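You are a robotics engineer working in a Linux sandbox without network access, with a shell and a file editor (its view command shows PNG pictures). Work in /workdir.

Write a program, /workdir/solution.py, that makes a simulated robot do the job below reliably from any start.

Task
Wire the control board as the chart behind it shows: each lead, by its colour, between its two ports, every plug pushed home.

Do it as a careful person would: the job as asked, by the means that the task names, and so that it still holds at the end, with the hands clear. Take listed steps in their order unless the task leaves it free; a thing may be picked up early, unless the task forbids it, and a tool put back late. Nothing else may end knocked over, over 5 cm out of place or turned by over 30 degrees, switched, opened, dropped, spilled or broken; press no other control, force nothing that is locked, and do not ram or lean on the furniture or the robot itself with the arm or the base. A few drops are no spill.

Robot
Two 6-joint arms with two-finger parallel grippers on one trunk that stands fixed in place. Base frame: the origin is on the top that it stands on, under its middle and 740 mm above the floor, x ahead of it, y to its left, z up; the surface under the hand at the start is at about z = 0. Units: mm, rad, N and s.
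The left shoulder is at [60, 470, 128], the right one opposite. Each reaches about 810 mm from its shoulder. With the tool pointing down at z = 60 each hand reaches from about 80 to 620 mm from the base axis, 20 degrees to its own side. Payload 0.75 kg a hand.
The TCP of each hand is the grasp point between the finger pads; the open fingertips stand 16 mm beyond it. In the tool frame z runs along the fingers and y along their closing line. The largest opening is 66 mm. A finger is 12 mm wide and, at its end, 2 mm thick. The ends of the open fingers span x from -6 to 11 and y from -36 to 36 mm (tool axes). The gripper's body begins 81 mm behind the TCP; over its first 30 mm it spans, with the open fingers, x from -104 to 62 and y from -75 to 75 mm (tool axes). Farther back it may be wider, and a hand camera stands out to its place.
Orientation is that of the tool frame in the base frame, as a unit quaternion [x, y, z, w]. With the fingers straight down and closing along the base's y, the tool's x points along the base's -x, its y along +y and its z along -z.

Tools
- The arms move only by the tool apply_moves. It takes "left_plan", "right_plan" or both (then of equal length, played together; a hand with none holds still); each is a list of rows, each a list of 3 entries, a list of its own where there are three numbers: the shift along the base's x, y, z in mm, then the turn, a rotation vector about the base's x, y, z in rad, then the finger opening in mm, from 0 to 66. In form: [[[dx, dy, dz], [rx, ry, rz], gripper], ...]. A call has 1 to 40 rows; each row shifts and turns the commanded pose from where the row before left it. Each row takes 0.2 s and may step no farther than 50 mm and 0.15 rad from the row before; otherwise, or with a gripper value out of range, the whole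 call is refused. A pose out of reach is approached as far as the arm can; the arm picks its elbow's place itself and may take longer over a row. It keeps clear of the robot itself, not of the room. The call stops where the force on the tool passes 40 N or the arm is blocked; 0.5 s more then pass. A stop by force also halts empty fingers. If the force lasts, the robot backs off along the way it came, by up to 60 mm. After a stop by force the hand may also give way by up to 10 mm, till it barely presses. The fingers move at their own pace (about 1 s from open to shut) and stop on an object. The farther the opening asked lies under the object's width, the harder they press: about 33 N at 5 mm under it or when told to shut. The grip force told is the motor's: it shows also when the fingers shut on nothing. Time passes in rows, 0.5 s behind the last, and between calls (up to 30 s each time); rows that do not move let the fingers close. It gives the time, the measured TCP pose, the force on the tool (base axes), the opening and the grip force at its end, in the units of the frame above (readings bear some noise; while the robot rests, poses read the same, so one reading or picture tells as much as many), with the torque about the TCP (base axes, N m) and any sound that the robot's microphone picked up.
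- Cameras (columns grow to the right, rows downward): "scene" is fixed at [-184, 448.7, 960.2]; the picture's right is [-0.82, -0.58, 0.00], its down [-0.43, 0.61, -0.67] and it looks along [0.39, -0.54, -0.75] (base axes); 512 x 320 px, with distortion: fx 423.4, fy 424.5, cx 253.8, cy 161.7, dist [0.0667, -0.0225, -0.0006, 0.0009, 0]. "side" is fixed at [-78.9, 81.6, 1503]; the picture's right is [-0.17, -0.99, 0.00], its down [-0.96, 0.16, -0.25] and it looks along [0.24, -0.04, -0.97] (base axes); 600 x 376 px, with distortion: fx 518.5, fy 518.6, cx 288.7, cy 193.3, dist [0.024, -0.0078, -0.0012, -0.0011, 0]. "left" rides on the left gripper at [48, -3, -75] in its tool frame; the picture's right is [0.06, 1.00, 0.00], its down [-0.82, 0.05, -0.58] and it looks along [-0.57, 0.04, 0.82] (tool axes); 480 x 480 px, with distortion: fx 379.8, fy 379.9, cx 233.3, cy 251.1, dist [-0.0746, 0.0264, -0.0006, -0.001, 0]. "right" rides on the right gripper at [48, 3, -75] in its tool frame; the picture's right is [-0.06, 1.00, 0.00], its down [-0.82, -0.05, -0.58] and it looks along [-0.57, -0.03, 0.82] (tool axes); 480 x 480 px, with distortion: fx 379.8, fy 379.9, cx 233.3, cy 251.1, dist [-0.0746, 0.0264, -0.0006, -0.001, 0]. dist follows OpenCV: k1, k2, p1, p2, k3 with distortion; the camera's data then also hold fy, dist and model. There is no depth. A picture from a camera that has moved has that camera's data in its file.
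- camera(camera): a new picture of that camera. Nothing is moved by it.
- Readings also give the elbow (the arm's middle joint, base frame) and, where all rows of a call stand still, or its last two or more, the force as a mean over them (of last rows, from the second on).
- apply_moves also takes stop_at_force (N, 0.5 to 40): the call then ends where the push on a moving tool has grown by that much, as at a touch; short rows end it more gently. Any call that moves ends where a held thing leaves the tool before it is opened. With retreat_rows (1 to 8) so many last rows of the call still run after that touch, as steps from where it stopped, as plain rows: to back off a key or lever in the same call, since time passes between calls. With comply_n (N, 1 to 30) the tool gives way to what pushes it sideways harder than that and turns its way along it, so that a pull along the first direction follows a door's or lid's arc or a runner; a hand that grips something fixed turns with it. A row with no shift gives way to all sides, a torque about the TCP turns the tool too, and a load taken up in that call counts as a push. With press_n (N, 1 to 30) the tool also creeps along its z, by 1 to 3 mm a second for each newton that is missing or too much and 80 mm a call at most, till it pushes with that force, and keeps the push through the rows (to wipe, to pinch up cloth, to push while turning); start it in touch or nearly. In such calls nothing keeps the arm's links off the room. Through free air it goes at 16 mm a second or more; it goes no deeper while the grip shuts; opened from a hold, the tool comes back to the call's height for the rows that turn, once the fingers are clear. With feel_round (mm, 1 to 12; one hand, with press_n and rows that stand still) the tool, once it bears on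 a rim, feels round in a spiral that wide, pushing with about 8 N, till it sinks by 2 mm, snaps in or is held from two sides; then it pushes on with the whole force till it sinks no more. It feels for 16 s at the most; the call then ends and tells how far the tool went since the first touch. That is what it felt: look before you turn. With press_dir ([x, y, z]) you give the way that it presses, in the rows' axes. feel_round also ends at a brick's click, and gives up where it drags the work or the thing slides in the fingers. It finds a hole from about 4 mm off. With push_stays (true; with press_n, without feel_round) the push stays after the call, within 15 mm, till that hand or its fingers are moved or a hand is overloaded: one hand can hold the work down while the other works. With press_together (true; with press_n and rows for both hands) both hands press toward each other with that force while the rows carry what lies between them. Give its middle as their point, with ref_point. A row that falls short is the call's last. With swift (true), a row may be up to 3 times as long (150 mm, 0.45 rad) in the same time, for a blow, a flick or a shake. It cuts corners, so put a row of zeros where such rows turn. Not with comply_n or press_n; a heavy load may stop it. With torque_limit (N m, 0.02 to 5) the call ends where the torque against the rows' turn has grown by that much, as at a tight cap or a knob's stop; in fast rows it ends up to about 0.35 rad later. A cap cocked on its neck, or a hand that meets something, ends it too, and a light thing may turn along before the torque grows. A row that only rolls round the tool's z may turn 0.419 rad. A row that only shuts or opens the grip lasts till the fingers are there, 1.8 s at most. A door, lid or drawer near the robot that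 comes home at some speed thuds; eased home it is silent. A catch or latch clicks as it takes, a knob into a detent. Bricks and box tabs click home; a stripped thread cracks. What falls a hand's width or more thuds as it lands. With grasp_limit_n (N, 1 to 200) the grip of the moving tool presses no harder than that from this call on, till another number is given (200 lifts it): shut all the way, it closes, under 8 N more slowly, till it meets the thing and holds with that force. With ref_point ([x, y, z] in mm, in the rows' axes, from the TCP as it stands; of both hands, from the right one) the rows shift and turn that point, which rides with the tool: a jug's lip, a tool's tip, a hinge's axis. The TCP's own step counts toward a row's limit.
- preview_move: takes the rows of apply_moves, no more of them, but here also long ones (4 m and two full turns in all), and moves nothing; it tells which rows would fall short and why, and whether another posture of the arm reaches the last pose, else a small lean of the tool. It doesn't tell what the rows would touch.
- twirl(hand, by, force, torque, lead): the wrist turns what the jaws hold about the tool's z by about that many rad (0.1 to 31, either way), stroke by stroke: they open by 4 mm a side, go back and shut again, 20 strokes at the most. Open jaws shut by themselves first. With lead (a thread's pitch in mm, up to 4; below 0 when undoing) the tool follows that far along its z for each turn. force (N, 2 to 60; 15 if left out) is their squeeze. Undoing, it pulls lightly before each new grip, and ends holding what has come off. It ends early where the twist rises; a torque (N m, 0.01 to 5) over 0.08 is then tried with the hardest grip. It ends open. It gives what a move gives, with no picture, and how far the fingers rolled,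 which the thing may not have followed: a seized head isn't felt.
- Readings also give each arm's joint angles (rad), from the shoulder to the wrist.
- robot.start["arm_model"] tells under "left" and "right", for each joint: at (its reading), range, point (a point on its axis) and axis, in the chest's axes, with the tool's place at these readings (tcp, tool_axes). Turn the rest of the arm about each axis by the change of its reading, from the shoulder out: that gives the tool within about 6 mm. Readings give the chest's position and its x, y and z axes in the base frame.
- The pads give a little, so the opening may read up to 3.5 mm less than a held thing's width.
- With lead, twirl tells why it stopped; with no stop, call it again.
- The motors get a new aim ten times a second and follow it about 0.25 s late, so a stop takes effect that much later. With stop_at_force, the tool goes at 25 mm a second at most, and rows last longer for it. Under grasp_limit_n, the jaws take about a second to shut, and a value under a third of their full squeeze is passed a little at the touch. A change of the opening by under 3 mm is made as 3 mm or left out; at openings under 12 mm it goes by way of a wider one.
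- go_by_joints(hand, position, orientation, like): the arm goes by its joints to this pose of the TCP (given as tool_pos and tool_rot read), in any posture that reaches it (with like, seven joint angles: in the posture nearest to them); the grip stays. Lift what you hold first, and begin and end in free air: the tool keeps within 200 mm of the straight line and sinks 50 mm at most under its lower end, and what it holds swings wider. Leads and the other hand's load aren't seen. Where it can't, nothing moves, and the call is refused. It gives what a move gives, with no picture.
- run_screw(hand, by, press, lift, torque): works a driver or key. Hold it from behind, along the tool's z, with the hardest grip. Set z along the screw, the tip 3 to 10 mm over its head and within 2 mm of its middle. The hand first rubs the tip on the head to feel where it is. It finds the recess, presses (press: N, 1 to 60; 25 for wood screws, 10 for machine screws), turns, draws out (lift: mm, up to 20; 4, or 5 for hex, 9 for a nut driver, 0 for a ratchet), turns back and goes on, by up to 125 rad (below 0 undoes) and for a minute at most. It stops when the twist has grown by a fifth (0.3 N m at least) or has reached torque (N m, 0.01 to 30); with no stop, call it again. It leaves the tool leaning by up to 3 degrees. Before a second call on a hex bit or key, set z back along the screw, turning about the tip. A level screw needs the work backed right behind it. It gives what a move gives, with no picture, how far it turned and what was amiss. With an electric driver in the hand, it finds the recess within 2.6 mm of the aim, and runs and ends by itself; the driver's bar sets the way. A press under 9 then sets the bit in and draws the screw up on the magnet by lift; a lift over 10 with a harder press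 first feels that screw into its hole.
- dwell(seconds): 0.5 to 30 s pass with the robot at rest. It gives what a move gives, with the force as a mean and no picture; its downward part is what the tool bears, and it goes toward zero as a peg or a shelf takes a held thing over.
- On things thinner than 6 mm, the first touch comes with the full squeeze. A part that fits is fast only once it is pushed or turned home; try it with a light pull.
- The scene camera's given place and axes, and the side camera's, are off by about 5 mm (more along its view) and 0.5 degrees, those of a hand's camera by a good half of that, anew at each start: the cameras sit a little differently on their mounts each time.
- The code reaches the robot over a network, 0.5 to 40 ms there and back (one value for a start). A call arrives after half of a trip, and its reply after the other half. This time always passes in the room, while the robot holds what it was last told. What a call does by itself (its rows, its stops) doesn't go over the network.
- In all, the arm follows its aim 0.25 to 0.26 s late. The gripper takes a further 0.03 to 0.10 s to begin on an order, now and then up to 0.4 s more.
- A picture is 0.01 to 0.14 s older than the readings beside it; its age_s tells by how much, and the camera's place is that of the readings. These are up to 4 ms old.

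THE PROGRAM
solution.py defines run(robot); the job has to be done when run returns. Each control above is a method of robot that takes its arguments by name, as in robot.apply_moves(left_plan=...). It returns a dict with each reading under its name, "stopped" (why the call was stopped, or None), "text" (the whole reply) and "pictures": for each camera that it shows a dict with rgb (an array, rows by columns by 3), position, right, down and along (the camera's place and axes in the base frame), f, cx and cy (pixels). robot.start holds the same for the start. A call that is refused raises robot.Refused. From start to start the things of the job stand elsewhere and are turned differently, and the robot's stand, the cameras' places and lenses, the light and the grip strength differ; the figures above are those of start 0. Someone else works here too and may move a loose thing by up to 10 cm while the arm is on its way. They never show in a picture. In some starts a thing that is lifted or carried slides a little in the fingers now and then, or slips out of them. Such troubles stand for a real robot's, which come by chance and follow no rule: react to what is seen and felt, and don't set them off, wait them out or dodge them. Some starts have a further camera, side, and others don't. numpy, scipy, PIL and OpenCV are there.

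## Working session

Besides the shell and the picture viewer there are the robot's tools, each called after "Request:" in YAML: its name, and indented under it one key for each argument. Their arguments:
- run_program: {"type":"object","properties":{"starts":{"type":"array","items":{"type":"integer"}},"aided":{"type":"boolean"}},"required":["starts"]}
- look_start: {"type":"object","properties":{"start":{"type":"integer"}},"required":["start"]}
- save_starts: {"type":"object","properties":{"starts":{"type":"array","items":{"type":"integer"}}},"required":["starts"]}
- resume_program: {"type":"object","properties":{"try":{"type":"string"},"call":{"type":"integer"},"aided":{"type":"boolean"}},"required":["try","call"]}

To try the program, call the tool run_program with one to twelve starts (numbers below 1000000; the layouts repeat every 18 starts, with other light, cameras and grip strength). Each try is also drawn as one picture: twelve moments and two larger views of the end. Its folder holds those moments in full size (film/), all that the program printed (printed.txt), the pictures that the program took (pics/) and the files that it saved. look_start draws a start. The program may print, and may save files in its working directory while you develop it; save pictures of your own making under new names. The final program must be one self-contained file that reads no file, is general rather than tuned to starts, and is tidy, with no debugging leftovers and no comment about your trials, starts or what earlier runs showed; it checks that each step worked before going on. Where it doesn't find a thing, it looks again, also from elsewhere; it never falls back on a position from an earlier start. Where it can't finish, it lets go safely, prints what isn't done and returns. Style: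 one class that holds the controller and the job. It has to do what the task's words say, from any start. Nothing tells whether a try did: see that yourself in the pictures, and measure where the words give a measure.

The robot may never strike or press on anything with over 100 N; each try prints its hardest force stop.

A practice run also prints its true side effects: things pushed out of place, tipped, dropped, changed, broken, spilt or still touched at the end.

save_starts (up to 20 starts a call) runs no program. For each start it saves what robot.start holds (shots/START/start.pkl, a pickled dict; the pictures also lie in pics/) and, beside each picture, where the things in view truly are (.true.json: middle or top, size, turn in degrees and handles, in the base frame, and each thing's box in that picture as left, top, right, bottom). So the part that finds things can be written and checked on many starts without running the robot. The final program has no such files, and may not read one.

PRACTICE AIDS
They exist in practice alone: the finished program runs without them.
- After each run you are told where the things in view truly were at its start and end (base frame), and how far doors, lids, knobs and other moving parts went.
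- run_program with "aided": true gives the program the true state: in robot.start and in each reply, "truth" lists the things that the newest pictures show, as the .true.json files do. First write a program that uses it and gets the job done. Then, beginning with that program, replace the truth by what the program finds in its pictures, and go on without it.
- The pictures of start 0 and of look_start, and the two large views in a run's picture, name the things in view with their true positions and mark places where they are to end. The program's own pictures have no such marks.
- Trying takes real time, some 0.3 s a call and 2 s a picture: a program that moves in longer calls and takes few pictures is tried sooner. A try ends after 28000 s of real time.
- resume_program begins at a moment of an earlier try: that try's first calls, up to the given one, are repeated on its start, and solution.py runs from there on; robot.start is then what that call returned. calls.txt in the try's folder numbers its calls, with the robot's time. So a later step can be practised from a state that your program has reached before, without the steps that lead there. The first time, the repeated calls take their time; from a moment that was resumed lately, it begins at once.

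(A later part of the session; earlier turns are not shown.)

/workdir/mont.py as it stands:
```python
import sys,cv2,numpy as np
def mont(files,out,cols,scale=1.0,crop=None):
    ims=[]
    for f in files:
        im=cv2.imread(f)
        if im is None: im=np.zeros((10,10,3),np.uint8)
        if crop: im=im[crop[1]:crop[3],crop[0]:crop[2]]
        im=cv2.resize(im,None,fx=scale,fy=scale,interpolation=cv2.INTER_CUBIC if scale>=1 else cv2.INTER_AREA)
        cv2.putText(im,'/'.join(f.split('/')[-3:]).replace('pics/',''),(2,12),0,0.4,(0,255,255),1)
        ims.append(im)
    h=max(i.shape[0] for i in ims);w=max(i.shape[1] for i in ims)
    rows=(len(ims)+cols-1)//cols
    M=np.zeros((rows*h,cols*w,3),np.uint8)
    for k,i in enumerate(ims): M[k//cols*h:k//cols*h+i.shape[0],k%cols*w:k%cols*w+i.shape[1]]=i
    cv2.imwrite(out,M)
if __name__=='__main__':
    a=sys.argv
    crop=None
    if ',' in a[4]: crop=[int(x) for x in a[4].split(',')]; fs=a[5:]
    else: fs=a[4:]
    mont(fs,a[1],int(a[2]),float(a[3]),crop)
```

View /workdir/v/d.png

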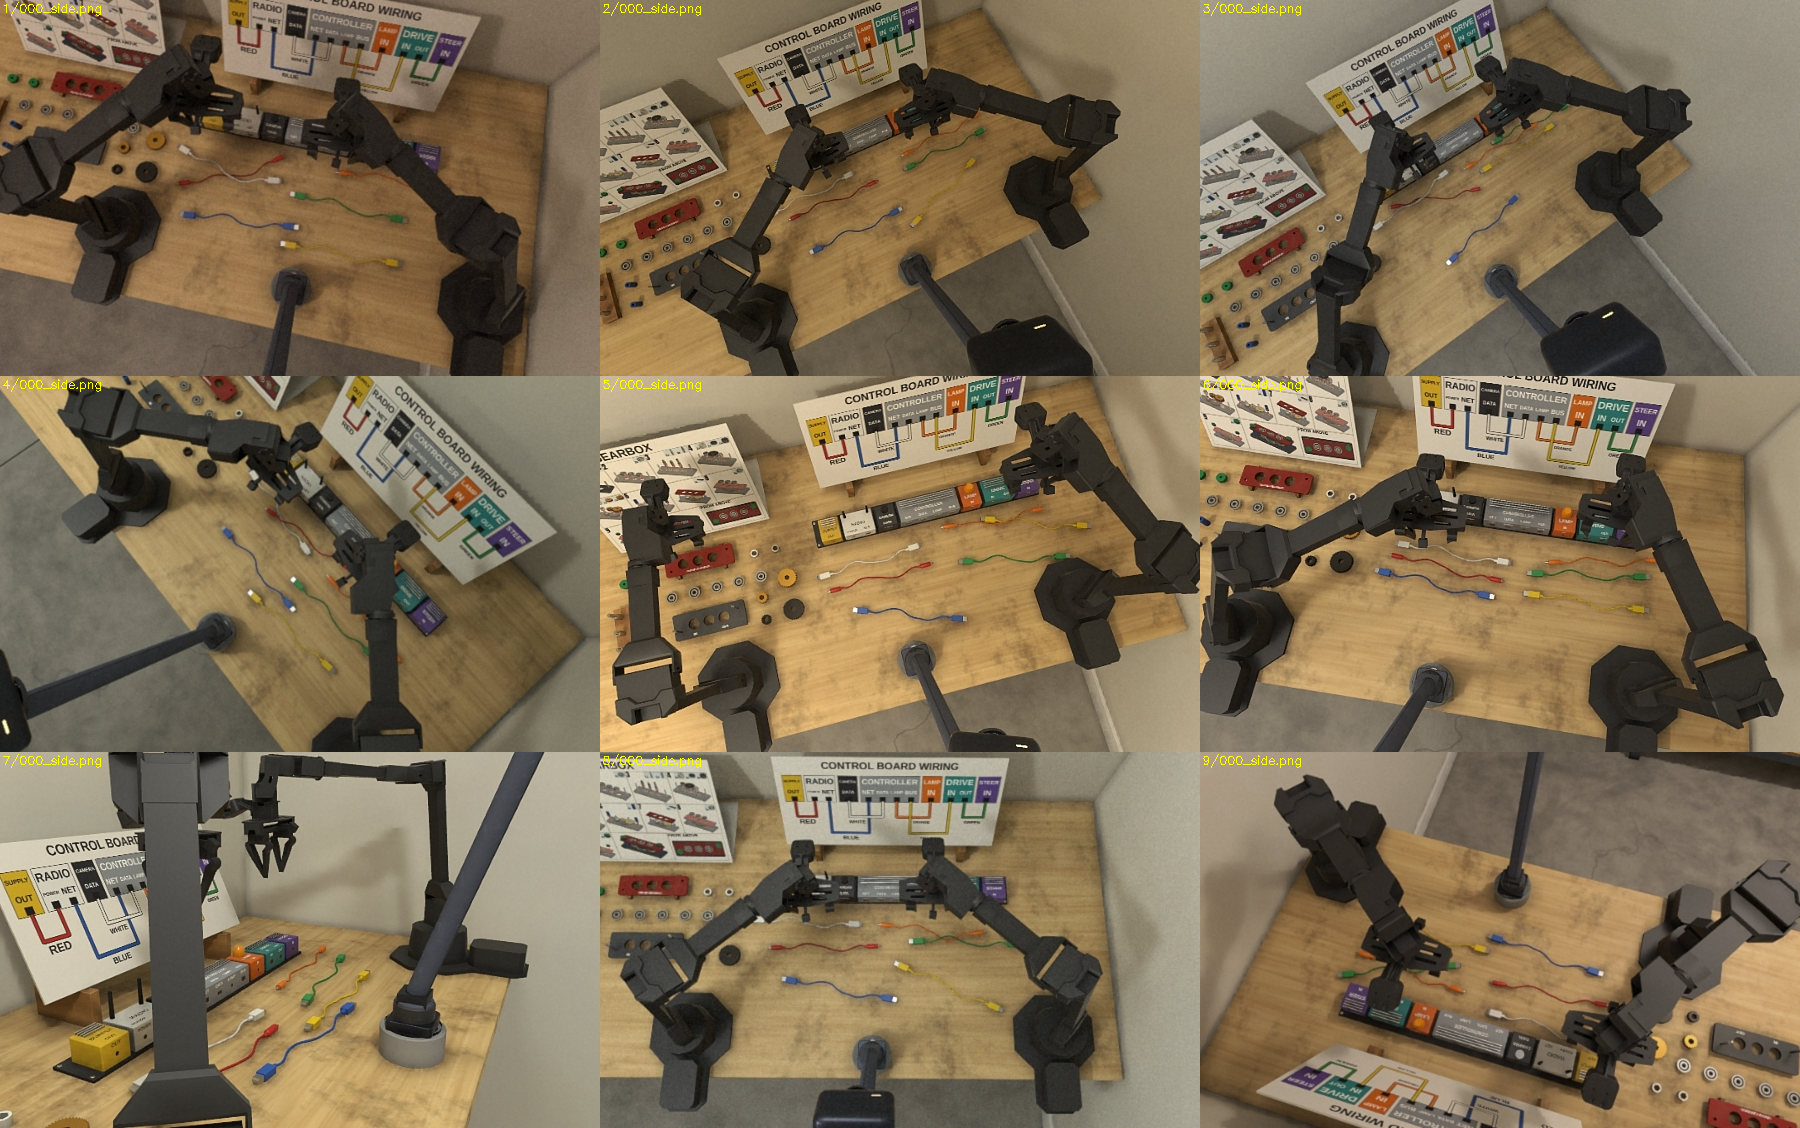

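View /workdir/v/e.png

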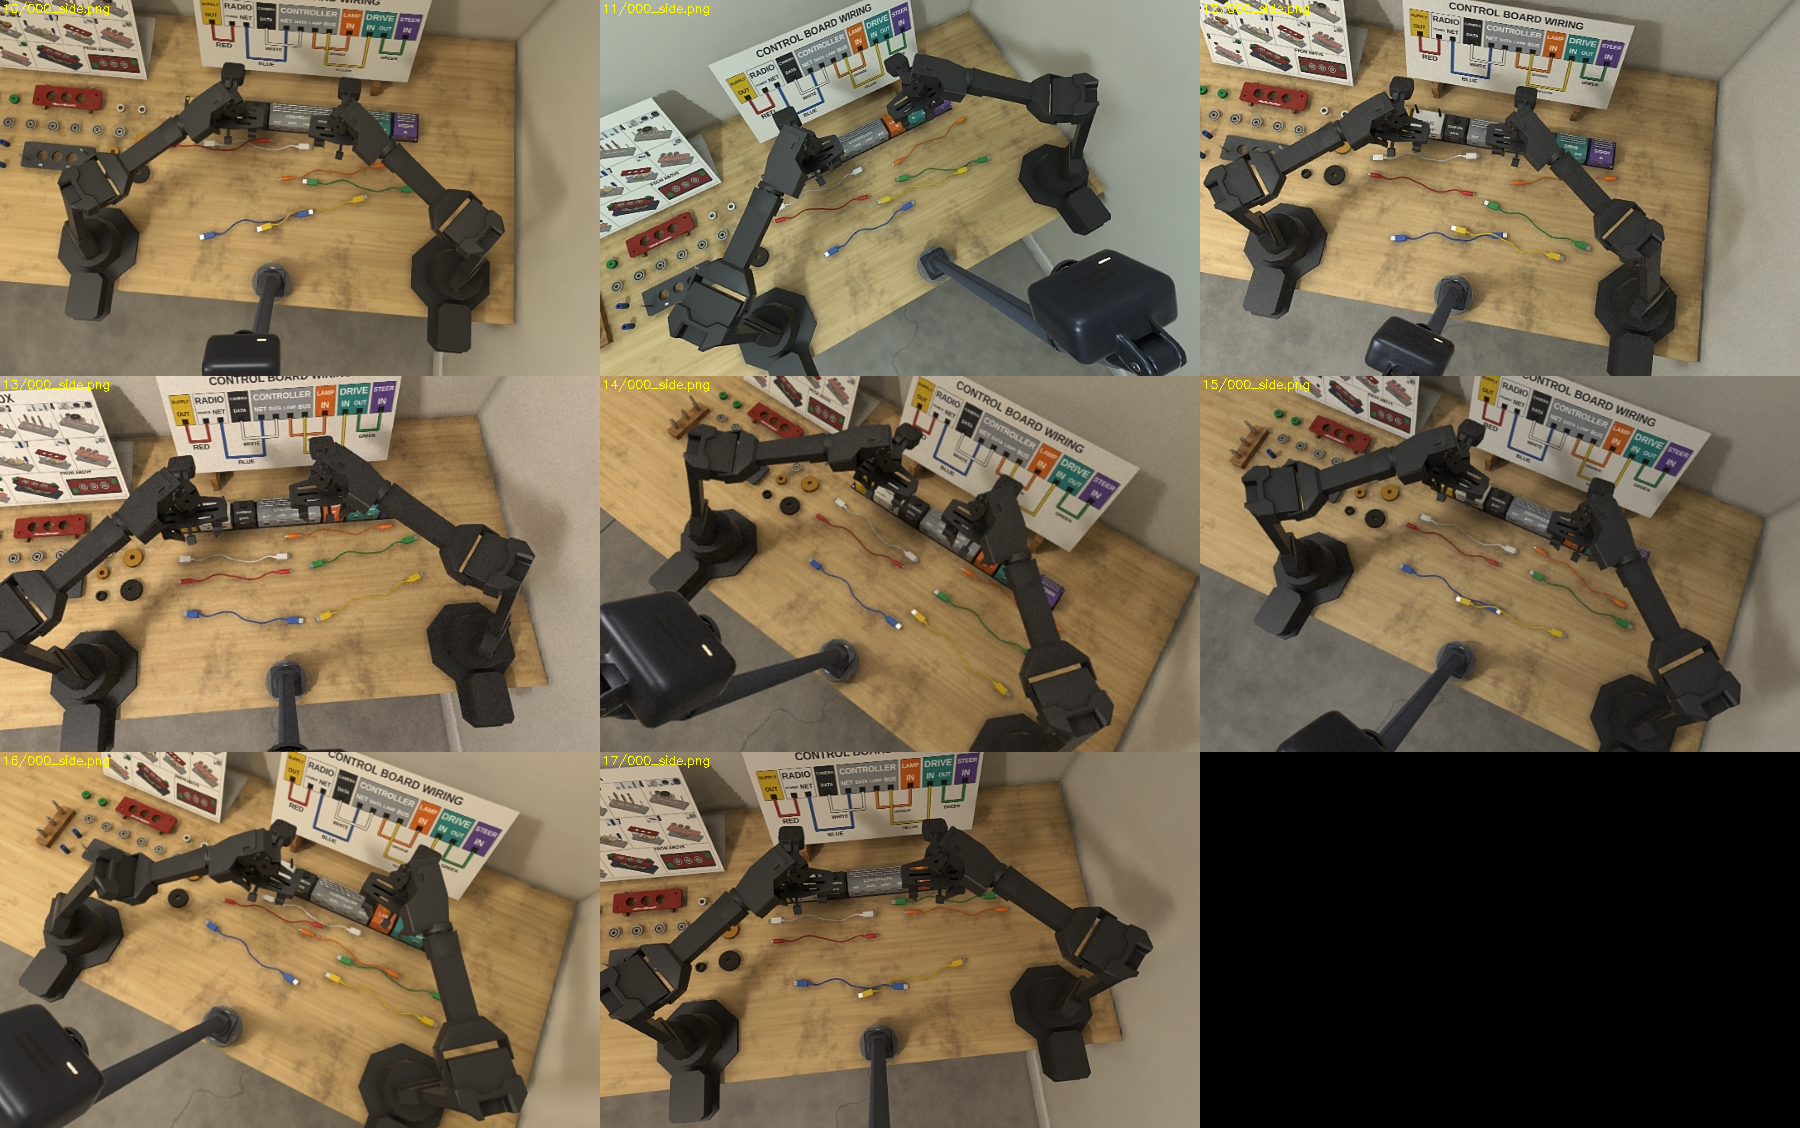

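```bash
cd /workdir; cat > solution.py <<'E'
import numpy as np, time, pickle
from scipy.spatial.transform import Rotation as Rot
DOWN=np.diag([-1.,1,-1])
def ori(yaw=0,pitch=0):
    return Rot.from_euler('z',yaw,degrees=True).as_matrix()@Rot.from_euler('y',-pitch,degrees=True).as_matrix()@DOWN
class C:
    def __init__(s,robot):
        s.r=robot; s.last=robot.start
        s.cmd={h:(np.array(robot.start[h+'_tool_pos'],float),Rot.from_quat(robot.start[h+'_tool_rot']).as_matrix()) for h in('left','right')}
        s.log=[]
    def go(s,h,p,R,g=66,**kw):
        p0,R0=s.cmd[h]; d=np.array(p,float)-p0; w=Rot.from_matrix(R@R0.T).as_rotvec()
        n=int(max(1,np.ceil(np.linalg.norm(d)/30),np.ceil(np.linalg.norm(w)/0.12)))
        t=time.time()
        r=s.r.apply_moves(**{h+'_plan':[[list(d/n),list(w/n),g]]*n},**kw)
        s.cmd[h]=(np.array(p,float),R); s.last=r
        e=Rot.from_matrix(Rot.from_quat(r[h+'_tool_rot']).as_matrix()@R.T).as_rotvec(degrees=True)
        print(h,'cmd',np.round(p,1),'err',np.round(np.array(r[h+'_tool_pos'])-p,1),np.round(e,1),'F',r[h+'_force'],'t',r['t'],r['stopped'],list(r['pictures']),round(time.time()-t,2))
        return r
    def pic(s,c):
        t=time.time()
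        r=s.r.camera(camera=c); print('pic',c,r.get('t'),round(time.time()-t,2),list(r.keys()) if not s.log else '')
        s.log.append(r); return r
def run(robot):
    c=C(robot)
    print([a for a in dir(robot) if not a.startswith('_')])
    r=c.go('right',[320,-379,200],ori()); print(r['text'])
    print(c.pic('right')['text'])
    c.go('right',[360,-379,60],ori()); c.pic('right')
    c.go('right',[370,-300,50],ori(0,20)); c.pic('right')
    c.go('right',[370,-200,50],ori(0,20)); c.pic('right')
    c.go('right',[370,-100,50],ori(0,20)); c.pic('right')
    c.go('right',[370,0,50],ori(0,20)); c.pic('right')
    c.go('right',[370,70,50],ori(0,20)); c.pic('right')
    c.go('right',[366,58,45],ori(90,0)); c.pic('right')
    c.go('right',[325,93,45],ori(90,0)); c.pic('right')
    c.go('right',[250,-158,45],ori(90,0)); c.pic('right')
    c.go('right',[250,-135,45],ori(0,20)); c.pic('right')
    c.go('right',[330,-200,45],ori(0,20)); c.pic('right')
    c.go('right',[330,-200,200],ori(0,0)); c.pic('right')
    pickle.dump(c.log,open('log.pkl','wb'))
E
```

```text
(no output)
```

Request:
run_program:
  starts: [0]
  aided: true

```text
start 0: the program ran to its end; ended at 22 s after 26 calls; force stops 0; side effects: none; picture: runs/002_start0/film.png
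truly, at the start (base frame, mm): red lead middle [329.0, -38.0, 3.0]; red plug middle [325.0, 93.0, 6.0], turned 2.0 degrees; red plug middle [333.0, -168.0, 6.0], turned -178.0 degrees; blue lead middle [178.0, -41.0, 3.0]; blue plug middle [159.0, 90.0, 7.0], turned 8.0 degrees; blue plug middle [197.0, -172.0, 7.0], turned -172.0 degrees; white lead middle [378.0, -72.0, 3.0]; white plug middle [366.0, 58.0, 6.0], turned 5.0 degrees; white plug middle [389.0, -202.0, 6.0], turned -175.0 degrees; orange lead middle [346.0, -389.0, 3.0]; orange plug middle [346.0, -259.0, 6.0], turned 0.0 degrees; orange plug middle [345.0, -520.0, 6.0], turned 180.0 degrees; yellow lead middle [248.0, -290.0, 3.0]; yellow plug middle [250.0, -158.0, 7.0], turned -1.0 degrees; yellow plug middle [246.0, -423.0, 7.0], turned 179.0 degrees; green lead middle [305.0, -408.0, 3.0]
truly, at the end (base frame, mm): red lead middle [329.0, -38.0, 3.0]; red plug middle [324.0, 93.0, 6.0], turned 1.0 degrees; red plug middle [333.0, -168.0, 6.0], turned -178.0 degrees; blue lead middle [178.0, -41.0, 3.0]; blue plug middle [159.0, 90.0, 7.0], turned 8.0 degrees; blue plug middle [197.0, -172.0, 7.0], turned -172.0 degrees; white lead middle [387.0, -108.0, 3.0]; white plug middle [352.0, 15.0, 6.0], turned 25.0 degrees; white plug middle [393.0, -239.0, 6.0], turned 176.0 degrees; orange lead middle [346.0, -389.0, 3.0]; orange plug middle [346.0, -259.0, 6.0], turned 0.0 degrees; orange plug middle [345.0, -520.0, 6.0], turned 180.0 degrees; yellow lead middle [248.0, -290.0, 3.0]; yellow plug middle [250.0, -158.0, 7.0], turned -1.0 degrees; yellow plug middle [246.0, -423.0, 7.0], turned 179.0 degrees; green lead middle [305.0, -408.0, 3.0]
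['Refused', 'start']
right cmd [ 320 -379  200] err [ 0.9  0.1 -1.5] [-0.2  0.7  0.1] F [3.8, 0.1, 2.1] t 1.4 None [] 1.66
t: 1.4
left_tool_pos: [396.9, 470.6, 299.4]
left_tool_rot: [0.001, 1.0, 0.0, -0.004]
left_force: [-0.1, -0.3, 0.9]
left_torque: [-0.07, 0.1, 0.01]
left_gripper_width: 66.0
left_grip_force: 0.0
left_joint angles: [-0.002, -0.042, 0.0, 1.381, 0.0, 1.812, -0.003]
left_elbow: [107.0, 469.9, 429.9]
right_tool_pos: [320.9, -378.9, 198.5]
right_tool_rot: [-0.001, 1.0, -0.002, -0.006]
right_force: [3.8, 0.1, 2.1]
right_torque: [-0.04, 0.11, -0.03]
right_gripper_width: 66.0
right_grip_force: 0.2
right_joint angles: [0.335, -0.258, 0.0, 1.946, 0.002, 1.466, 0.332]
right_elbow: [42.0, -475.9, 433.1]
right joints allow a turn about the tool's z of: [2.618, -3.316]
chest position: [0.2, 0.1, 128.0]
chest axes: [[1.0, 0.0, 0.0], [0.0, 1.0, 0.0], [0.0, 0.0, 1.0]]
pic right None 1.09 ['stopped', 'text', 'taken', 'truth', 'pictures']
taken
right cmd [ 360 -379   60] err [-1.4  0.6  5.5] [ 0.2 -0.3  0.1] F [1.1, 1.3, 2.7] t 2.9 None [] 1.37
pic right None 1.02 
right cmd [ 370 -300   50] err [-2.5 -3.7  0.3] [-0.  -0.  -0.6] F [1.3, 1.0, 1.9] t 4.1 None [] 1.43
pic right None 1.11 
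right cmd [ 370 -200   50] err [-4.8 -5.8 -1. ] [-0.2 -0.1  0.1] F [-4.7, -4.1, -0.4] t 5.4 None [] 1.53
pic right None 1.36 
right cmd [ 370 -100   50] err [-3.4 -5.9 -1.8] [-0.4 -0.2  0.4] F [-3.7, -5.2, -0.2] t 6.8 None [] 1.56
pic right None 1.01 
right cmd [370   0  50] err [-2.9 -4.3 -3.3] [-0.6 -0.2  0.2] F [-4.5, -8.7, 0.0] t 8.1 None [] 1.2
pic right None 0.97 
right cmd [370  70  50] err [-0.1 -2.1 -3.5] [-0.5 -0.3  0. ] F [-4.4, -11.9, -1.3] t 9.2 None [] 1.36
pic right None 0.99 
right cmd [366  58  45] err [-1.9  0.8 -1.6] [  3.7  -3.1 -19. ] F [-2.5, -2.8, 1.3] t 12.2 None [] 5.36
pic right None 1.38 
right cmd [325  93  45] err [ 32.6 -31.1  -4.4] [  3.3  -3.  -19. ] F [-2.1, -2.7, 1.2] t 13.1 None [] 1.44
pic right None 1.04 
right cmd [ 250 -158   45] err [ 29.5 -27.5  -8.5] [  2.3  -2.3 -18.9] F [4.0, 4.7, -1.1] t 15.6 None [] 3.39
pic right None 1.08 
right cmd [ 250 -135   45] err [ 29.6 -33.1  -0.1] [  3.   -4.1 -18.9] F [-2.7, -5.2, -0.5] t 18.9 None [] 3.26
pic right None 1.31 
right cmd [ 330 -200   45] err [ 28.1 -28.9  -8.3] [  1.8  -3.3 -19.1] F [3.5, 4.4, -0.8] t 20.3 None [] 1.45
pic right None 1.0 
right cmd [ 330 -200  200] err [ 28.6 -29.4  -6.4] [ -4.5  -3.8 -19. ] F [-3.9, -2.6, -2.4] t 22.0 None [] 2.11
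pic right None 1.09
```

```bash
cd /workdir; ls runs/002_start0 runs/002_start0/pics; cat runs/002_start0/calls.txt | cut -c1-200 | head -30; python3 mont.py v/a.png 4 1 runs/002_start0/pics/*_right.png
```

```text
runs/002_start0:
calls.txt
film
film.png
log.pkl
pics
printed.txt
solution.py

runs/002_start0/pics:
000_left.json
000_left.png
000_right.json
000_right.png
000_scene.json
000_scene.png
000_side.json
000_side.png
002_right.json
002_right.png
004_right.json
004_right.png
006_right.json
006_right.png
009_right.json
009_right.png
011_right.json
011_right.png
013_right.json
013_right.png
015_right.json
015_right.png
018_right.json
018_right.png
020_right.json
020_right.png
022_right.json
022_right.png
025_right.json
025_right.png
027_right.json
027_right.png
029_right.json
029_right.png
1 1.4 s apply_moves
2 1.4 s camera
3 2.9 s apply_moves
4 2.9 s camera
5 4.1 s apply_moves
6 4.1 s camera
7 5.4 s apply_moves
8 5.4 s camera
9 6.8 s apply_moves
10 6.8 s camera
11 8.1 s apply_moves
12 8.1 s camera
13 9.2 s apply_moves
14 9.2 s camera
15 12.2 s apply_moves
16 12.2 s camera
17 13.1 s apply_moves
18 13.1 s camera
19 15.6 s apply_moves
20 15.6 s camera
21 18.9 s apply_moves
22 19.0 s camera
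23 20.3 s apply_moves
24 20.3 s camera
25 22.0 s apply_moves
26 22.0 s camera
```

View /workdir/v/a.png

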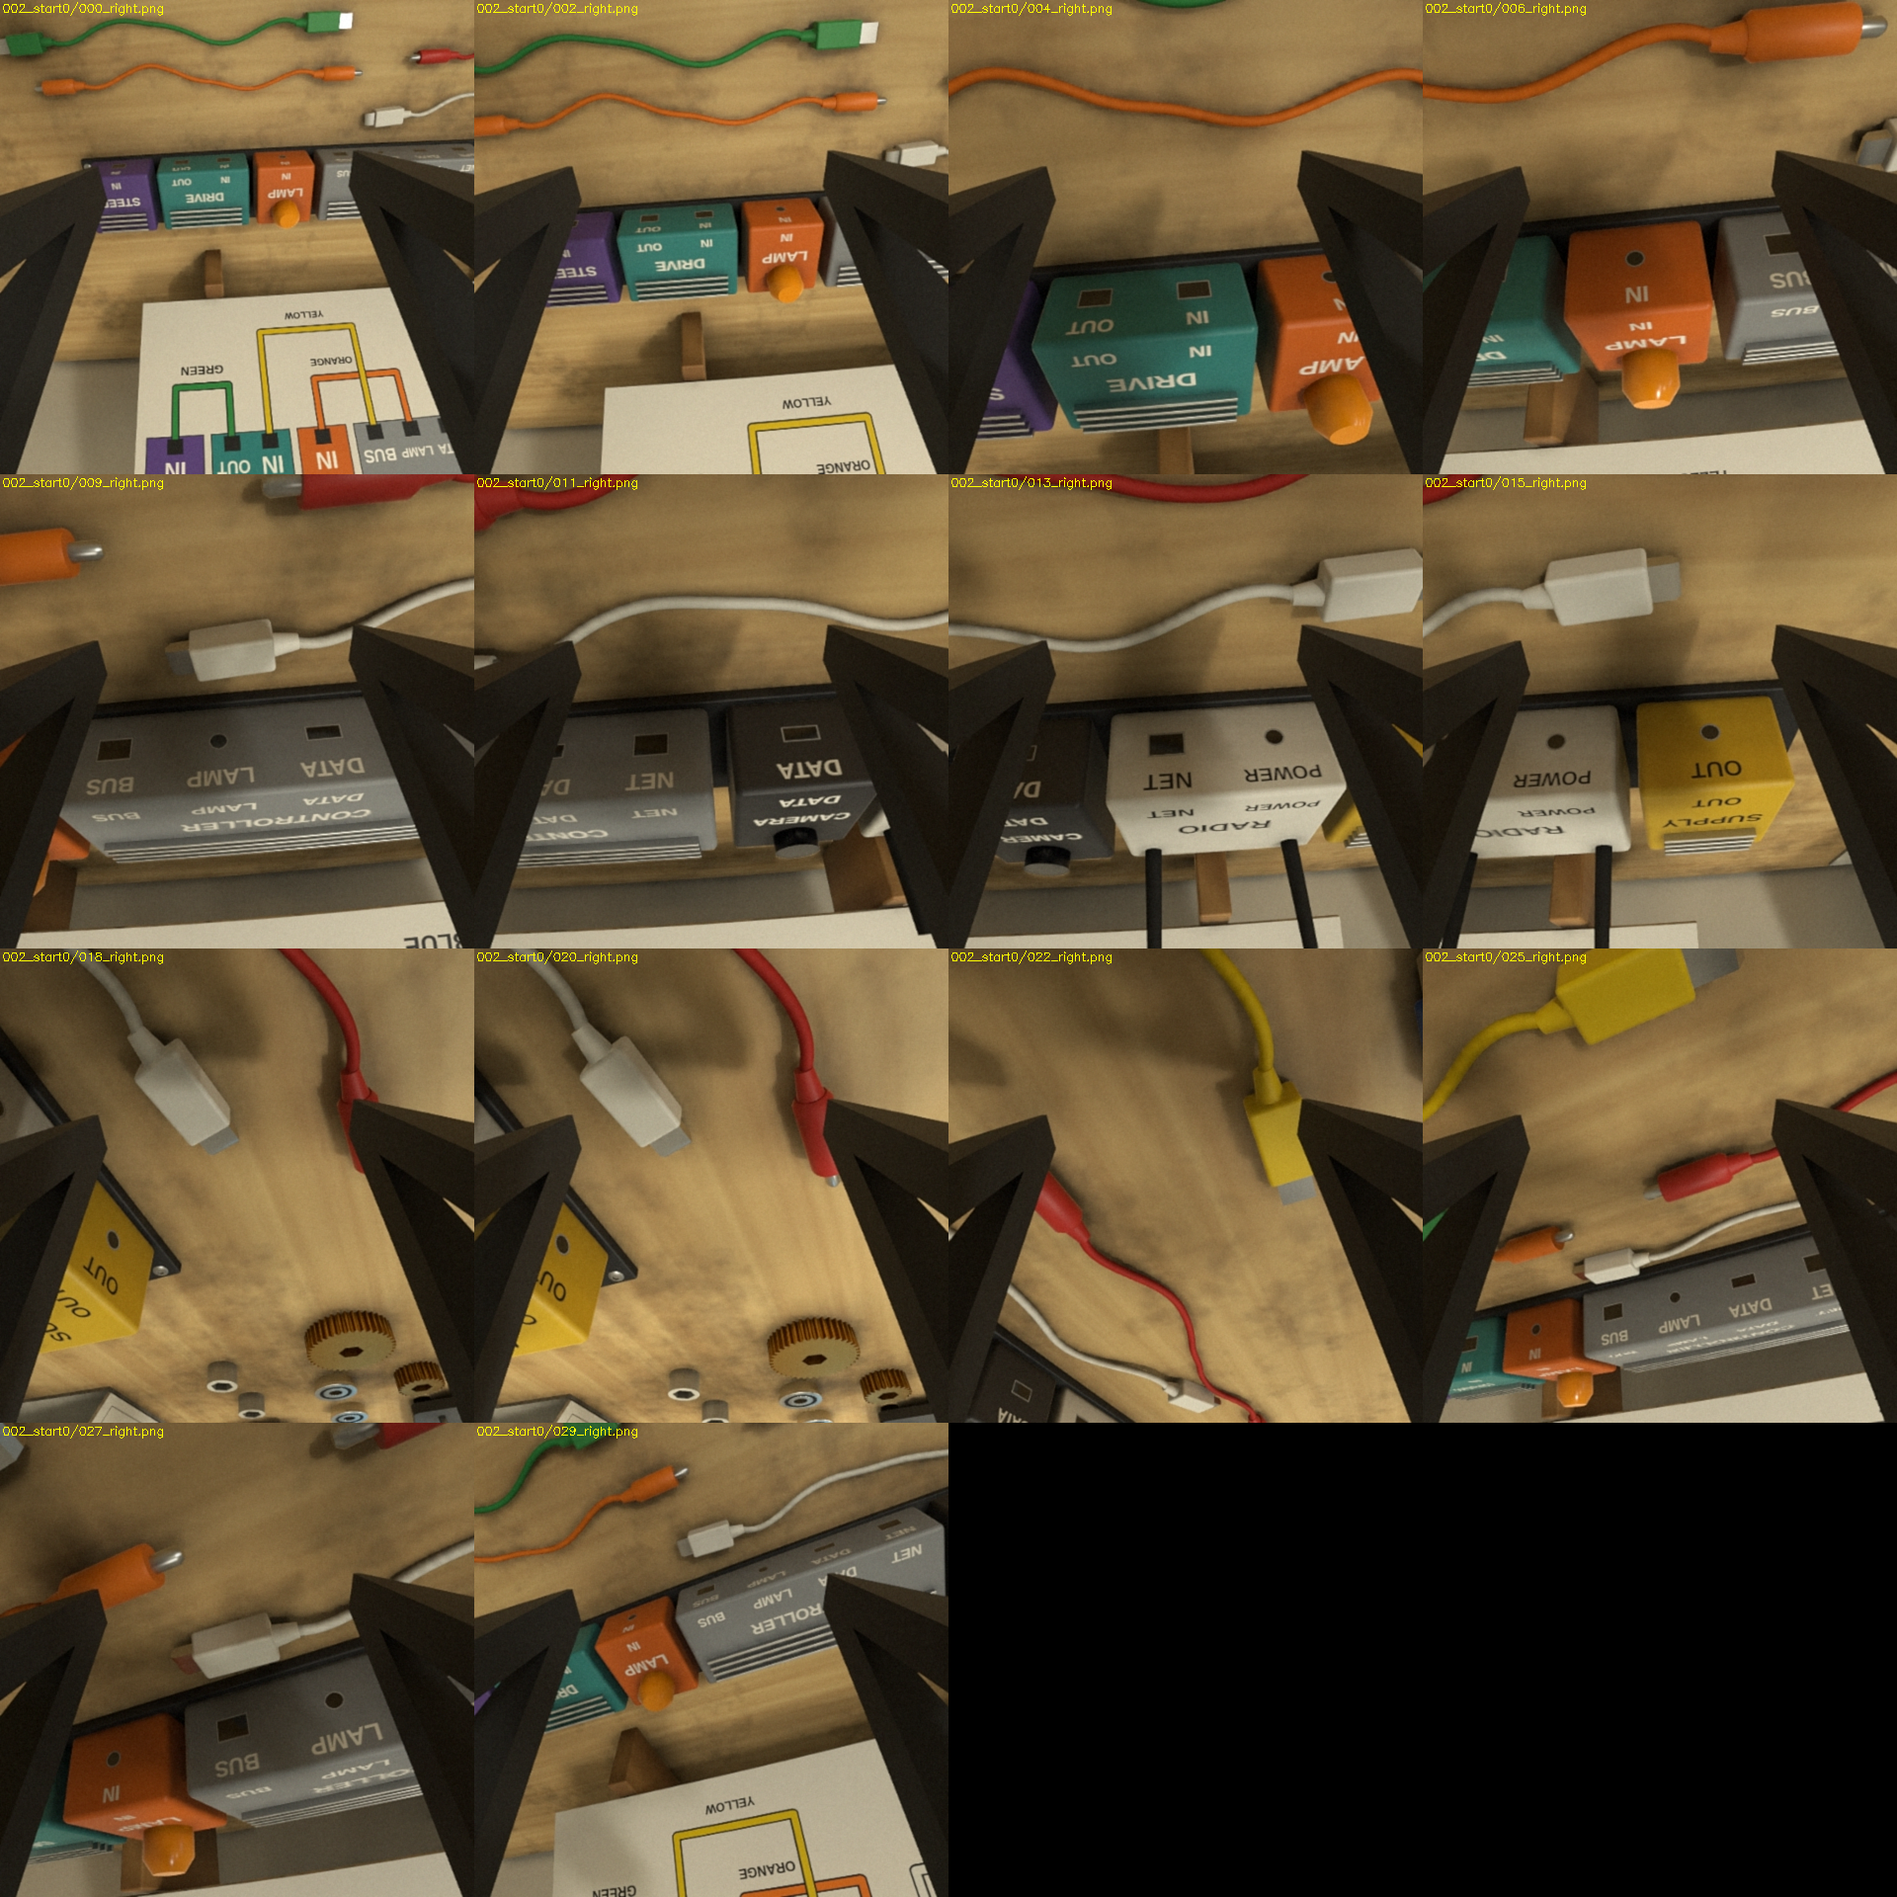

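```bash
cd /workdir; cat > base.py <<'E'
import numpy as np, time, pickle
from scipy.spatial.transform import Rotation as Rot
DOWN=np.diag([-1.,1,-1])
def ori(yaw=0,pitch=0,roll=0):
    return Rot.from_euler('z',yaw,degrees=True).as_matrix()@Rot.from_euler('y',-pitch,degrees=True).as_matrix()@Rot.from_euler('x',roll,degrees=True).as_matrix()@DOWN
class C:
    def __init__(s,robot):
        s.r=robot; s.last=robot.start
        s.cmd={h:(np.array(robot.start[h+'_tool_pos'],float),Rot.from_quat(robot.start[h+'_tool_rot']).as_matrix()) for h in('left','right')}
        s.log=[('start',robot.start)]; s.g={'left':66,'right':66}; s.quiet=False
    def go(s,h,p,R,g=None,step=30,hold=0,**kw):
        if g is not None: s.g[h]=g
        g=s.g[h]
        p0,R0=s.cmd[h]; d=np.array(p,float)-p0; w=Rot.from_matrix(R@R0.T).as_rotvec()
        n=int(max(1,np.ceil(np.linalg.norm(d)/step),np.ceil(np.linalg.norm(w)/0.12)))
        t=time.time()
        r=s.r.apply_moves(**{h+'_plan':[[list(d/n),list(w/n),g]]*n+[[[0,0,0],[0,0,0],g]]*hold},**kw)
        s.cmd[h]=(np.array(p,float),R); s.last=r
        e=Rot.from_matrix(Rot.from_quat(r[h+'_tool_rot']).as_matrix()@R.T).as_rotvec(degrees=True)
        if not s.quiet: print(h,'cmd',np.round(p,1),'err',np.round(np.array(r[h+'_tool_pos'])-p,1),np.round(e,1),'F',r[h+'_force'],'g',r[h+'_gripper_width'],'t',r['t'],r['stopped'],round(time.time()-t,2))
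        s.log.append(('move',h,np.array(p,float),R,r))
        return r
    def pic(s,c):
        r=s.r.camera(camera=c)
        s.log.append(('pic',c,r,s.last)); return r
    def save(s): pickle.dump(s.log,open('log.pkl','wb'))
E
cat base.py > solution.py; cat >> solution.py <<'E'
def run(robot):
    c=C(robot); c.quiet=True
    rng=np.random.default_rng(1)
    c.go('left',[300,420,220],ori())
    for y in (-420,-340,-260,-180,-100,-30):
        for x,z,yaw,pit in ((300,150,0,0),(365,65,0,0),(350,60,0,25),(345,100,rng.uniform(-40,40),rng.uniform(0,20))):
            c.go('right',[x,y+rng.uniform(-20,20),z],ori(yaw,pit)); c.pic('right')
    c.go('right',[340,-100,70],ori(0,0),14,hold=5); c.pic('right')
    c.go('right',[340,-100,70],ori(0,20),14); c.pic('right')
    c.go('right',[340,-100,70],ori(0,20),30,hold=3); c.pic('right')
    c.go('right',[340,-100,70],ori(0,20),0,hold=3); c.pic('right')
    c.go('right',[300,-400,220],ori(),66)
    c.go('left',[300,170,150],ori())
    for y in (170,110,60,10):
        for x,z,yaw,pit in ((300,150,0,0),(350,65,0,0),(350,60,0,25),(345,100,rng.uniform(-40,10),rng.uniform(0,20))):
            c.go('left',[x,y+rng.uniform(-10,10),z],ori(yaw,pit)); c.pic('left')
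    c.save()
E
```

```text
(no output)
```

Request:
run_program:
  starts: [0,3,6]
  aided: true

```text
start 0: the program ran to its end; ended at 70 s after 91 calls; force stops 0; side effects: none; picture: runs/003_start0/film.png
truly, at the start (base frame, mm): red lead middle [329.0, -38.0, 3.0]; red plug middle [325.0, 93.0, 6.0], turned 2.0 degrees; red plug middle [333.0, -168.0, 6.0], turned -178.0 degrees; blue lead middle [178.0, -41.0, 3.0]; blue plug middle [159.0, 90.0, 7.0], turned 8.0 degrees; blue plug middle [197.0, -172.0, 7.0], turned -172.0 degrees; white lead middle [378.0, -72.0, 3.0]; white plug middle [366.0, 58.0, 6.0], turned 5.0 degrees; white plug middle [389.0, -202.0, 6.0], turned -175.0 degrees; orange lead middle [346.0, -389.0, 3.0]; orange plug middle [346.0, -259.0, 6.0], turned 0.0 degrees; orange plug middle [345.0, -520.0, 6.0], turned 180.0 degrees; yellow lead middle [248.0, -290.0, 3.0]; yellow plug middle [250.0, -158.0, 7.0], turned -1.0 degrees; yellow plug middle [246.0, -423.0, 7.0], turned 179.0 degrees; green lead middle [305.0, -408.0, 3.0]
truly, at the end (base frame, mm): red lead middle [329.0, -38.0, 3.0]; red plug middle [325.0, 93.0, 6.0], turned 2.0 degrees; red plug middle [333.0, -168.0, 6.0], turned -178.0 degrees; blue lead middle [178.0, -41.0, 3.0]; blue plug middle [159.0, 90.0, 7.0], turned 8.0 degrees; blue plug middle [197.0, -172.0, 7.0], turned -172.0 degrees; white lead middle [378.0, -72.0, 3.0]; white plug middle [366.0, 58.0, 6.0], turned 5.0 degrees; white plug middle [389.0, -202.0, 6.0], turned -175.0 degrees; orange lead middle [346.0, -389.0, 3.0]; orange plug middle [346.0, -259.0, 6.0], turned 0.0 degrees; orange plug middle [345.0, -520.0, 6.0], turned 180.0 degrees; yellow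 lead middle [248.0, -290.0, 3.0]; yellow plug middle [250.0, -158.0, 7.0], turned -1.0 degrees; yellow plug middle [246.0, -423.0, 7.0], turned 179.0 degrees; green lead middle [305.0, -408.0, 3.0]

start 3: the program ran to its end; ended at 72 s after 91 calls; force stops 0; side effects: none; picture: runs/003_start3/film.png
truly, at the start (base frame, mm): red lead middle [330.0, 20.0, 3.0]; red plug middle [380.0, 141.0, 6.0], turned -22.0 degrees; red plug middle [281.0, -101.0, 6.0], turned 158.0 degrees; blue lead middle [161.0, -51.0, 3.0]; blue plug middle [138.0, 79.0, 7.0], turned 10.0 degrees; blue plug middle [185.0, -182.0, 7.0], turned -170.0 degrees; white lead middle [363.0, 85.0, 4.0]; white plug middle [354.0, 216.0, 6.0], turned 7.0 degrees; white plug middle [384.0, -43.0, 6.0], turned -173.0 degrees; orange lead middle [361.0, -261.0, 3.0]; orange plug middle [362.0, -130.0, 6.0], turned 0.0 degrees; orange plug middle [360.0, -391.0, 6.0], turned 180.0 degrees; yellow lead middle [322.0, -302.0, 3.0]; yellow plug middle [321.0, -170.0, 7.0], turned 0.0 degrees; yellow plug middle [323.0, -435.0, 7.0], turned -180.0 degrees; green lead middle [373.0, -390.0, 3.0]
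truly, at the end (base frame, mm): red lead middle [330.0, 20.0, 3.0]; red plug middle [380.0, 141.0, 6.0], turned -22.0 degrees; red plug middle [281.0, -101.0, 6.0], turned 158.0 degrees; blue lead middle [161.0, -51.0, 3.0]; blue plug middle [138.0, 79.0, 7.0], turned 10.0 degrees; blue plug middle [185.0, -182.0, 7.0], turned -170.0 degrees; white lead middle [363.0, 85.0, 4.0]; white plug middle [354.0, 216.0, 6.0], turned 7.0 degrees; white plug middle [384.0, -43.0, 6.0], turned -173.0 degrees; orange lead middle [361.0, -261.0, 3.0]; orange plug middle [362.0, -130.0, 6.0], turned 0.0 degrees; orange plug middle [360.0, -391.0, 6.0], turned 180.0 degrees; yellow lead middle [322.0, -302.0, 3.0]; yellow plug middle [321.0, -170.0, 7.0], turned 0.0 degrees; yellow plug middle [323.0, -435.0, 7.0], turned -180.0 degrees; green lead middle [373.0, -390.0, 3.0]

start 6: the program ran to its end; ended at 73 s after 91 calls; force stops 0; side effects: none; picture: runs/003_start6/film.png
truly, at the start (base frame, mm): red lead middle [291.0, 22.0, 3.0]; red plug middle [302.0, 152.0, 6.0], turned -5.0 degrees; red plug middle [279.0, -108.0, 6.0], turned 175.0 degrees; blue lead middle [245.0, 45.0, 3.0]; blue plug middle [255.0, 177.0, 7.0], turned -4.0 degrees; blue plug middle [235.0, -87.0, 7.0], turned 176.0 degrees; white lead middle [332.0, 12.0, 3.0]; white plug middle [335.0, 142.0, 6.0], turned -1.0 degrees; white plug middle [329.0, -119.0, 6.0], turned 179.0 degrees; orange lead middle [372.0, -378.0, 3.0]; orange plug middle [348.0, -250.0, 6.0], turned 10.0 degrees; orange plug middle [394.0, -507.0, 6.0], turned -170.0 degrees; yellow lead middle [257.0, -339.0, 3.0]; yellow plug middle [255.0, -206.0, 7.0], turned 1.0 degrees; yellow plug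 middle [258.0, -471.0, 7.0], turned -179.0 degrees; green lead middle [327.0, -340.0, 3.0]
truly, at the end (base frame, mm): red lead middle [291.0, 22.0, 3.0]; red plug middle [302.0, 152.0, 6.0], turned -5.0 degrees; red plug middle [279.0, -108.0, 6.0], turned 175.0 degrees; blue lead middle [245.0, 45.0, 3.0]; blue plug middle [255.0, 177.0, 7.0], turned -4.0 degrees; blue plug middle [235.0, -87.0, 7.0], turned 176.0 degrees; white lead middle [332.0, 12.0, 3.0]; white plug middle [335.0, 142.0, 6.0], turned -1.0 degrees; white plug middle [329.0, -119.0, 6.0], turned 179.0 degrees; orange lead middle [372.0, -378.0, 3.0]; orange plug middle [348.0, -250.0, 6.0], turned 10.0 degrees; orange plug middle [394.0, -507.0, 6.0], turned -170.0 degrees; yellow lead middle [257.0, -339.0, 3.0]; yellow plug middle [255.0, -206.0, 7.0], turned 1.0 degrees; yellow plug middle [258.0, -471.0, 7.0], turned -179.0 degrees; green lead middle [327.0, -340.0, 3.0]
```

```bash
cd /workdir; ls runs
```

```text
002_start0
003_start0
003_start3
003_start6
```

```bash
cd /workdir; ls -la --time-style=full-iso runs/003_start*/log.pkl; ls runs/003_start0/pics/*.png | sed 's/.*\///' | tr '\n' ' '; python3 - <<'E'
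import pickle,cv2,numpy as np
L=[e for e in pickle.load(open('runs/003_start0/log.pkl','rb')) if e[0]=='pic']
print(len(L)); print(L[5][2]['truth']); print({k:v for k,v in L[5][2]['pictures']['right'].items() if k!='rgb'})
ims=[L[i][2]['pictures'][L[i][1]]['rgb'][:,:,::-1] for i in (24,25,26,27)]
cv2.imwrite('v/a.png',np.hstack(ims))
E
```

```text
-rw-r--r-- 1 agent agent 33333614 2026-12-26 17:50:38.769649523 +0000 runs/003_start0/log.pkl
-rw-r--r-- 1 agent agent 33333713 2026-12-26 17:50:41.085649419 +0000 runs/003_start3/log.pkl
-rw-r--r-- 1 agent agent 33333658 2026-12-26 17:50:39.757649479 +0000 runs/003_start6/log.pkl
000_left.png 000_right.png 000_scene.png 000_side.png 003_right.png 005_right.png 008_right.png 010_right.png 012_right.png 014_right.png 016_right.png 019_right.png 021_right.png 023_right.png 025_right.png 028_right.png 030_right.png 032_right.png 034_right.png 037_right.png 039_right.png 041_right.png 043_right.png 046_right.png 048_right.png 050_right.png 052_right.png 055_right.png 057_right.png 059_right.png 062_right.png 064_right.png 069_left.png 071_left.png 073_left.png 076_left.png 078_left.png 080_left.png 082_left.png 085_left.png 087_left.png 089_left.png 091_left.png 094_left.png 096_left.png 098_left.png 100_left.png 103_left.png 44
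[{'name': 'red lead', 'centre': [329.0, -38.0, 3.0], 'corners': [[325.0, 71.0, 6.0], [333.0, -147.0, 6.0], [333.0, -147.0, 6.0], [325.0, 71.0, 6.0]], 'top_z': 6.0}, {'name': 'red plug', 'centre': [325.0, 93.0, 6.0], 'size': [13.0, 13.0, 48.0], 'yaw': 2.0, 'tilt': 90, 'foot_top_z': [0.0, 13.0]}, {'name': 'red plug', 'centre': [333.0, -168.0, 6.0], 'size': [13.0, 13.0, 48.0], 'yaw': -178.0, 'tilt': 90, 'foot_top_z': [0.0, 13.0]}, {'name': 'blue lead', 'centre': [178.0, -41.0, 3.0], 'corners': [[162.0, 67.0, 7.0], [193.0, -149.0, 7.0], [193.0, -149.0, 7.0], [162.0, 67.0, 7.0]], 'top_z': 7.0}, {'name': 'blue plug', 'centre': [159.0, 90.0, 7.0], 'size': [16.0, 13.0, 51.0], 'yaw': 8.0, 'tilt': 90, 'foot_top_z': [0.0, 13.0]}, {'name': 'blue plug', 'centre': [197.0, -172.0, 7.0], 'size': [16.0, 13.0, 51.0], 'yaw': -172.0, 'tilt': 90, 'foot_top_z': [0.0, 13.0]}, {'name': 'white lead', 'centre': [378.0, -72.0, 3.0], 'corners': [[368.0, 36.0, 6.0], [387.0, -181.0, 6.0], [387.0, -181.0, 6.0], [368.0, 36.0, 6.0]], 'top_z': 6.0}, {'name': 'white plug', 'centre': [366.0, 58.0, 6.0], 'size': [16.0, 12.0, 47.0], 'yaw': 5.0, 'tilt': 90, 'foot_top_z': [0.0, 12.0]}, {'name': 'white plug', 'centre': [389.0, -202.0, 6.0], 'size': [16.0, 12.0, 47.0], 'yaw': -175.0, 'tilt': 90, 'foot_top_z': [0.0, 12.0]}, {'name': 'orange lead', 'centre': [346.0, -389.0, 3.0], 'corners': [[345.0, -498.0, 6.0], [345.0, -498.0, 6.0], [346.0, -280.0, 6.0], [346.0, -280.0, 6.0]], 'top_z': 6.0}, {'name': 'orange plug', 'centre': [346.0, -259.0, 6.0], 'size': [13.0, 13.0, 48.0], 'yaw': 0.0, 'tilt': 90, 'foot_top_z': [0.0, 13.0]}, {'name': 'orange plug', 'centre': [345.0, -520.0, 6.0], 'size': [13.0, 13.0, 48.0], 'yaw': 180.0, 'tilt': 90, 'foot_top_z': [0.0, 13.0]}, {'name': 'yellow lead', 'centre': [248.0, -290.0, 3.0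], 'corners': [[246.0, -399.0, 7.0], [246.0, -399.0, 7.0], [250.0, -181.0, 7.0], [250.0, -181.0, 7.0]], 'top_z': 7.0}, {'name': 'yellow plug', 'centre': [250.0, -158.0, 7.0], 'size': [16.0, 13.0, 51.0], 'yaw': -1.0, 'tilt': 90, 'foot_top_z': [0.0, 13.0]}, {'name': 'yellow plug', 'centre': [246.0, -423.0, 7.0], 'size': [16.0, 13.0, 51.0], 'yaw': 179.0, 'tilt': 90, 'foot_top_z': [0.0, 13.0]}, {'name': 'green lead', 'centre': [305.0, -408.0, 3.0], 'corners': [[307.0, -517.0, 7.0], [307.0, -517.0, 7.0], [303.0, -299.0, 7.0], [303.0, -299.0, 7.0]], 'top_z': 7.0}]
{'position': array([ 310.1, -355.4,  144.3]), 'right': array([ 0.0561,  0.9984, -0.0062]), 'down': array([ 0.8173, -0.0424,  0.5746]), 'along': array([ 0.5734, -0.0373, -0.8184]), 'f': 379.8, 'cx': 233.3, 'cy': 251.1, 'fy': 379.9, 'dist': array([-0.0746,  0.0264, -0.0006, -0.001 ,  0.    ]), 'model': 'radial', 'age_s': 0.044}
```

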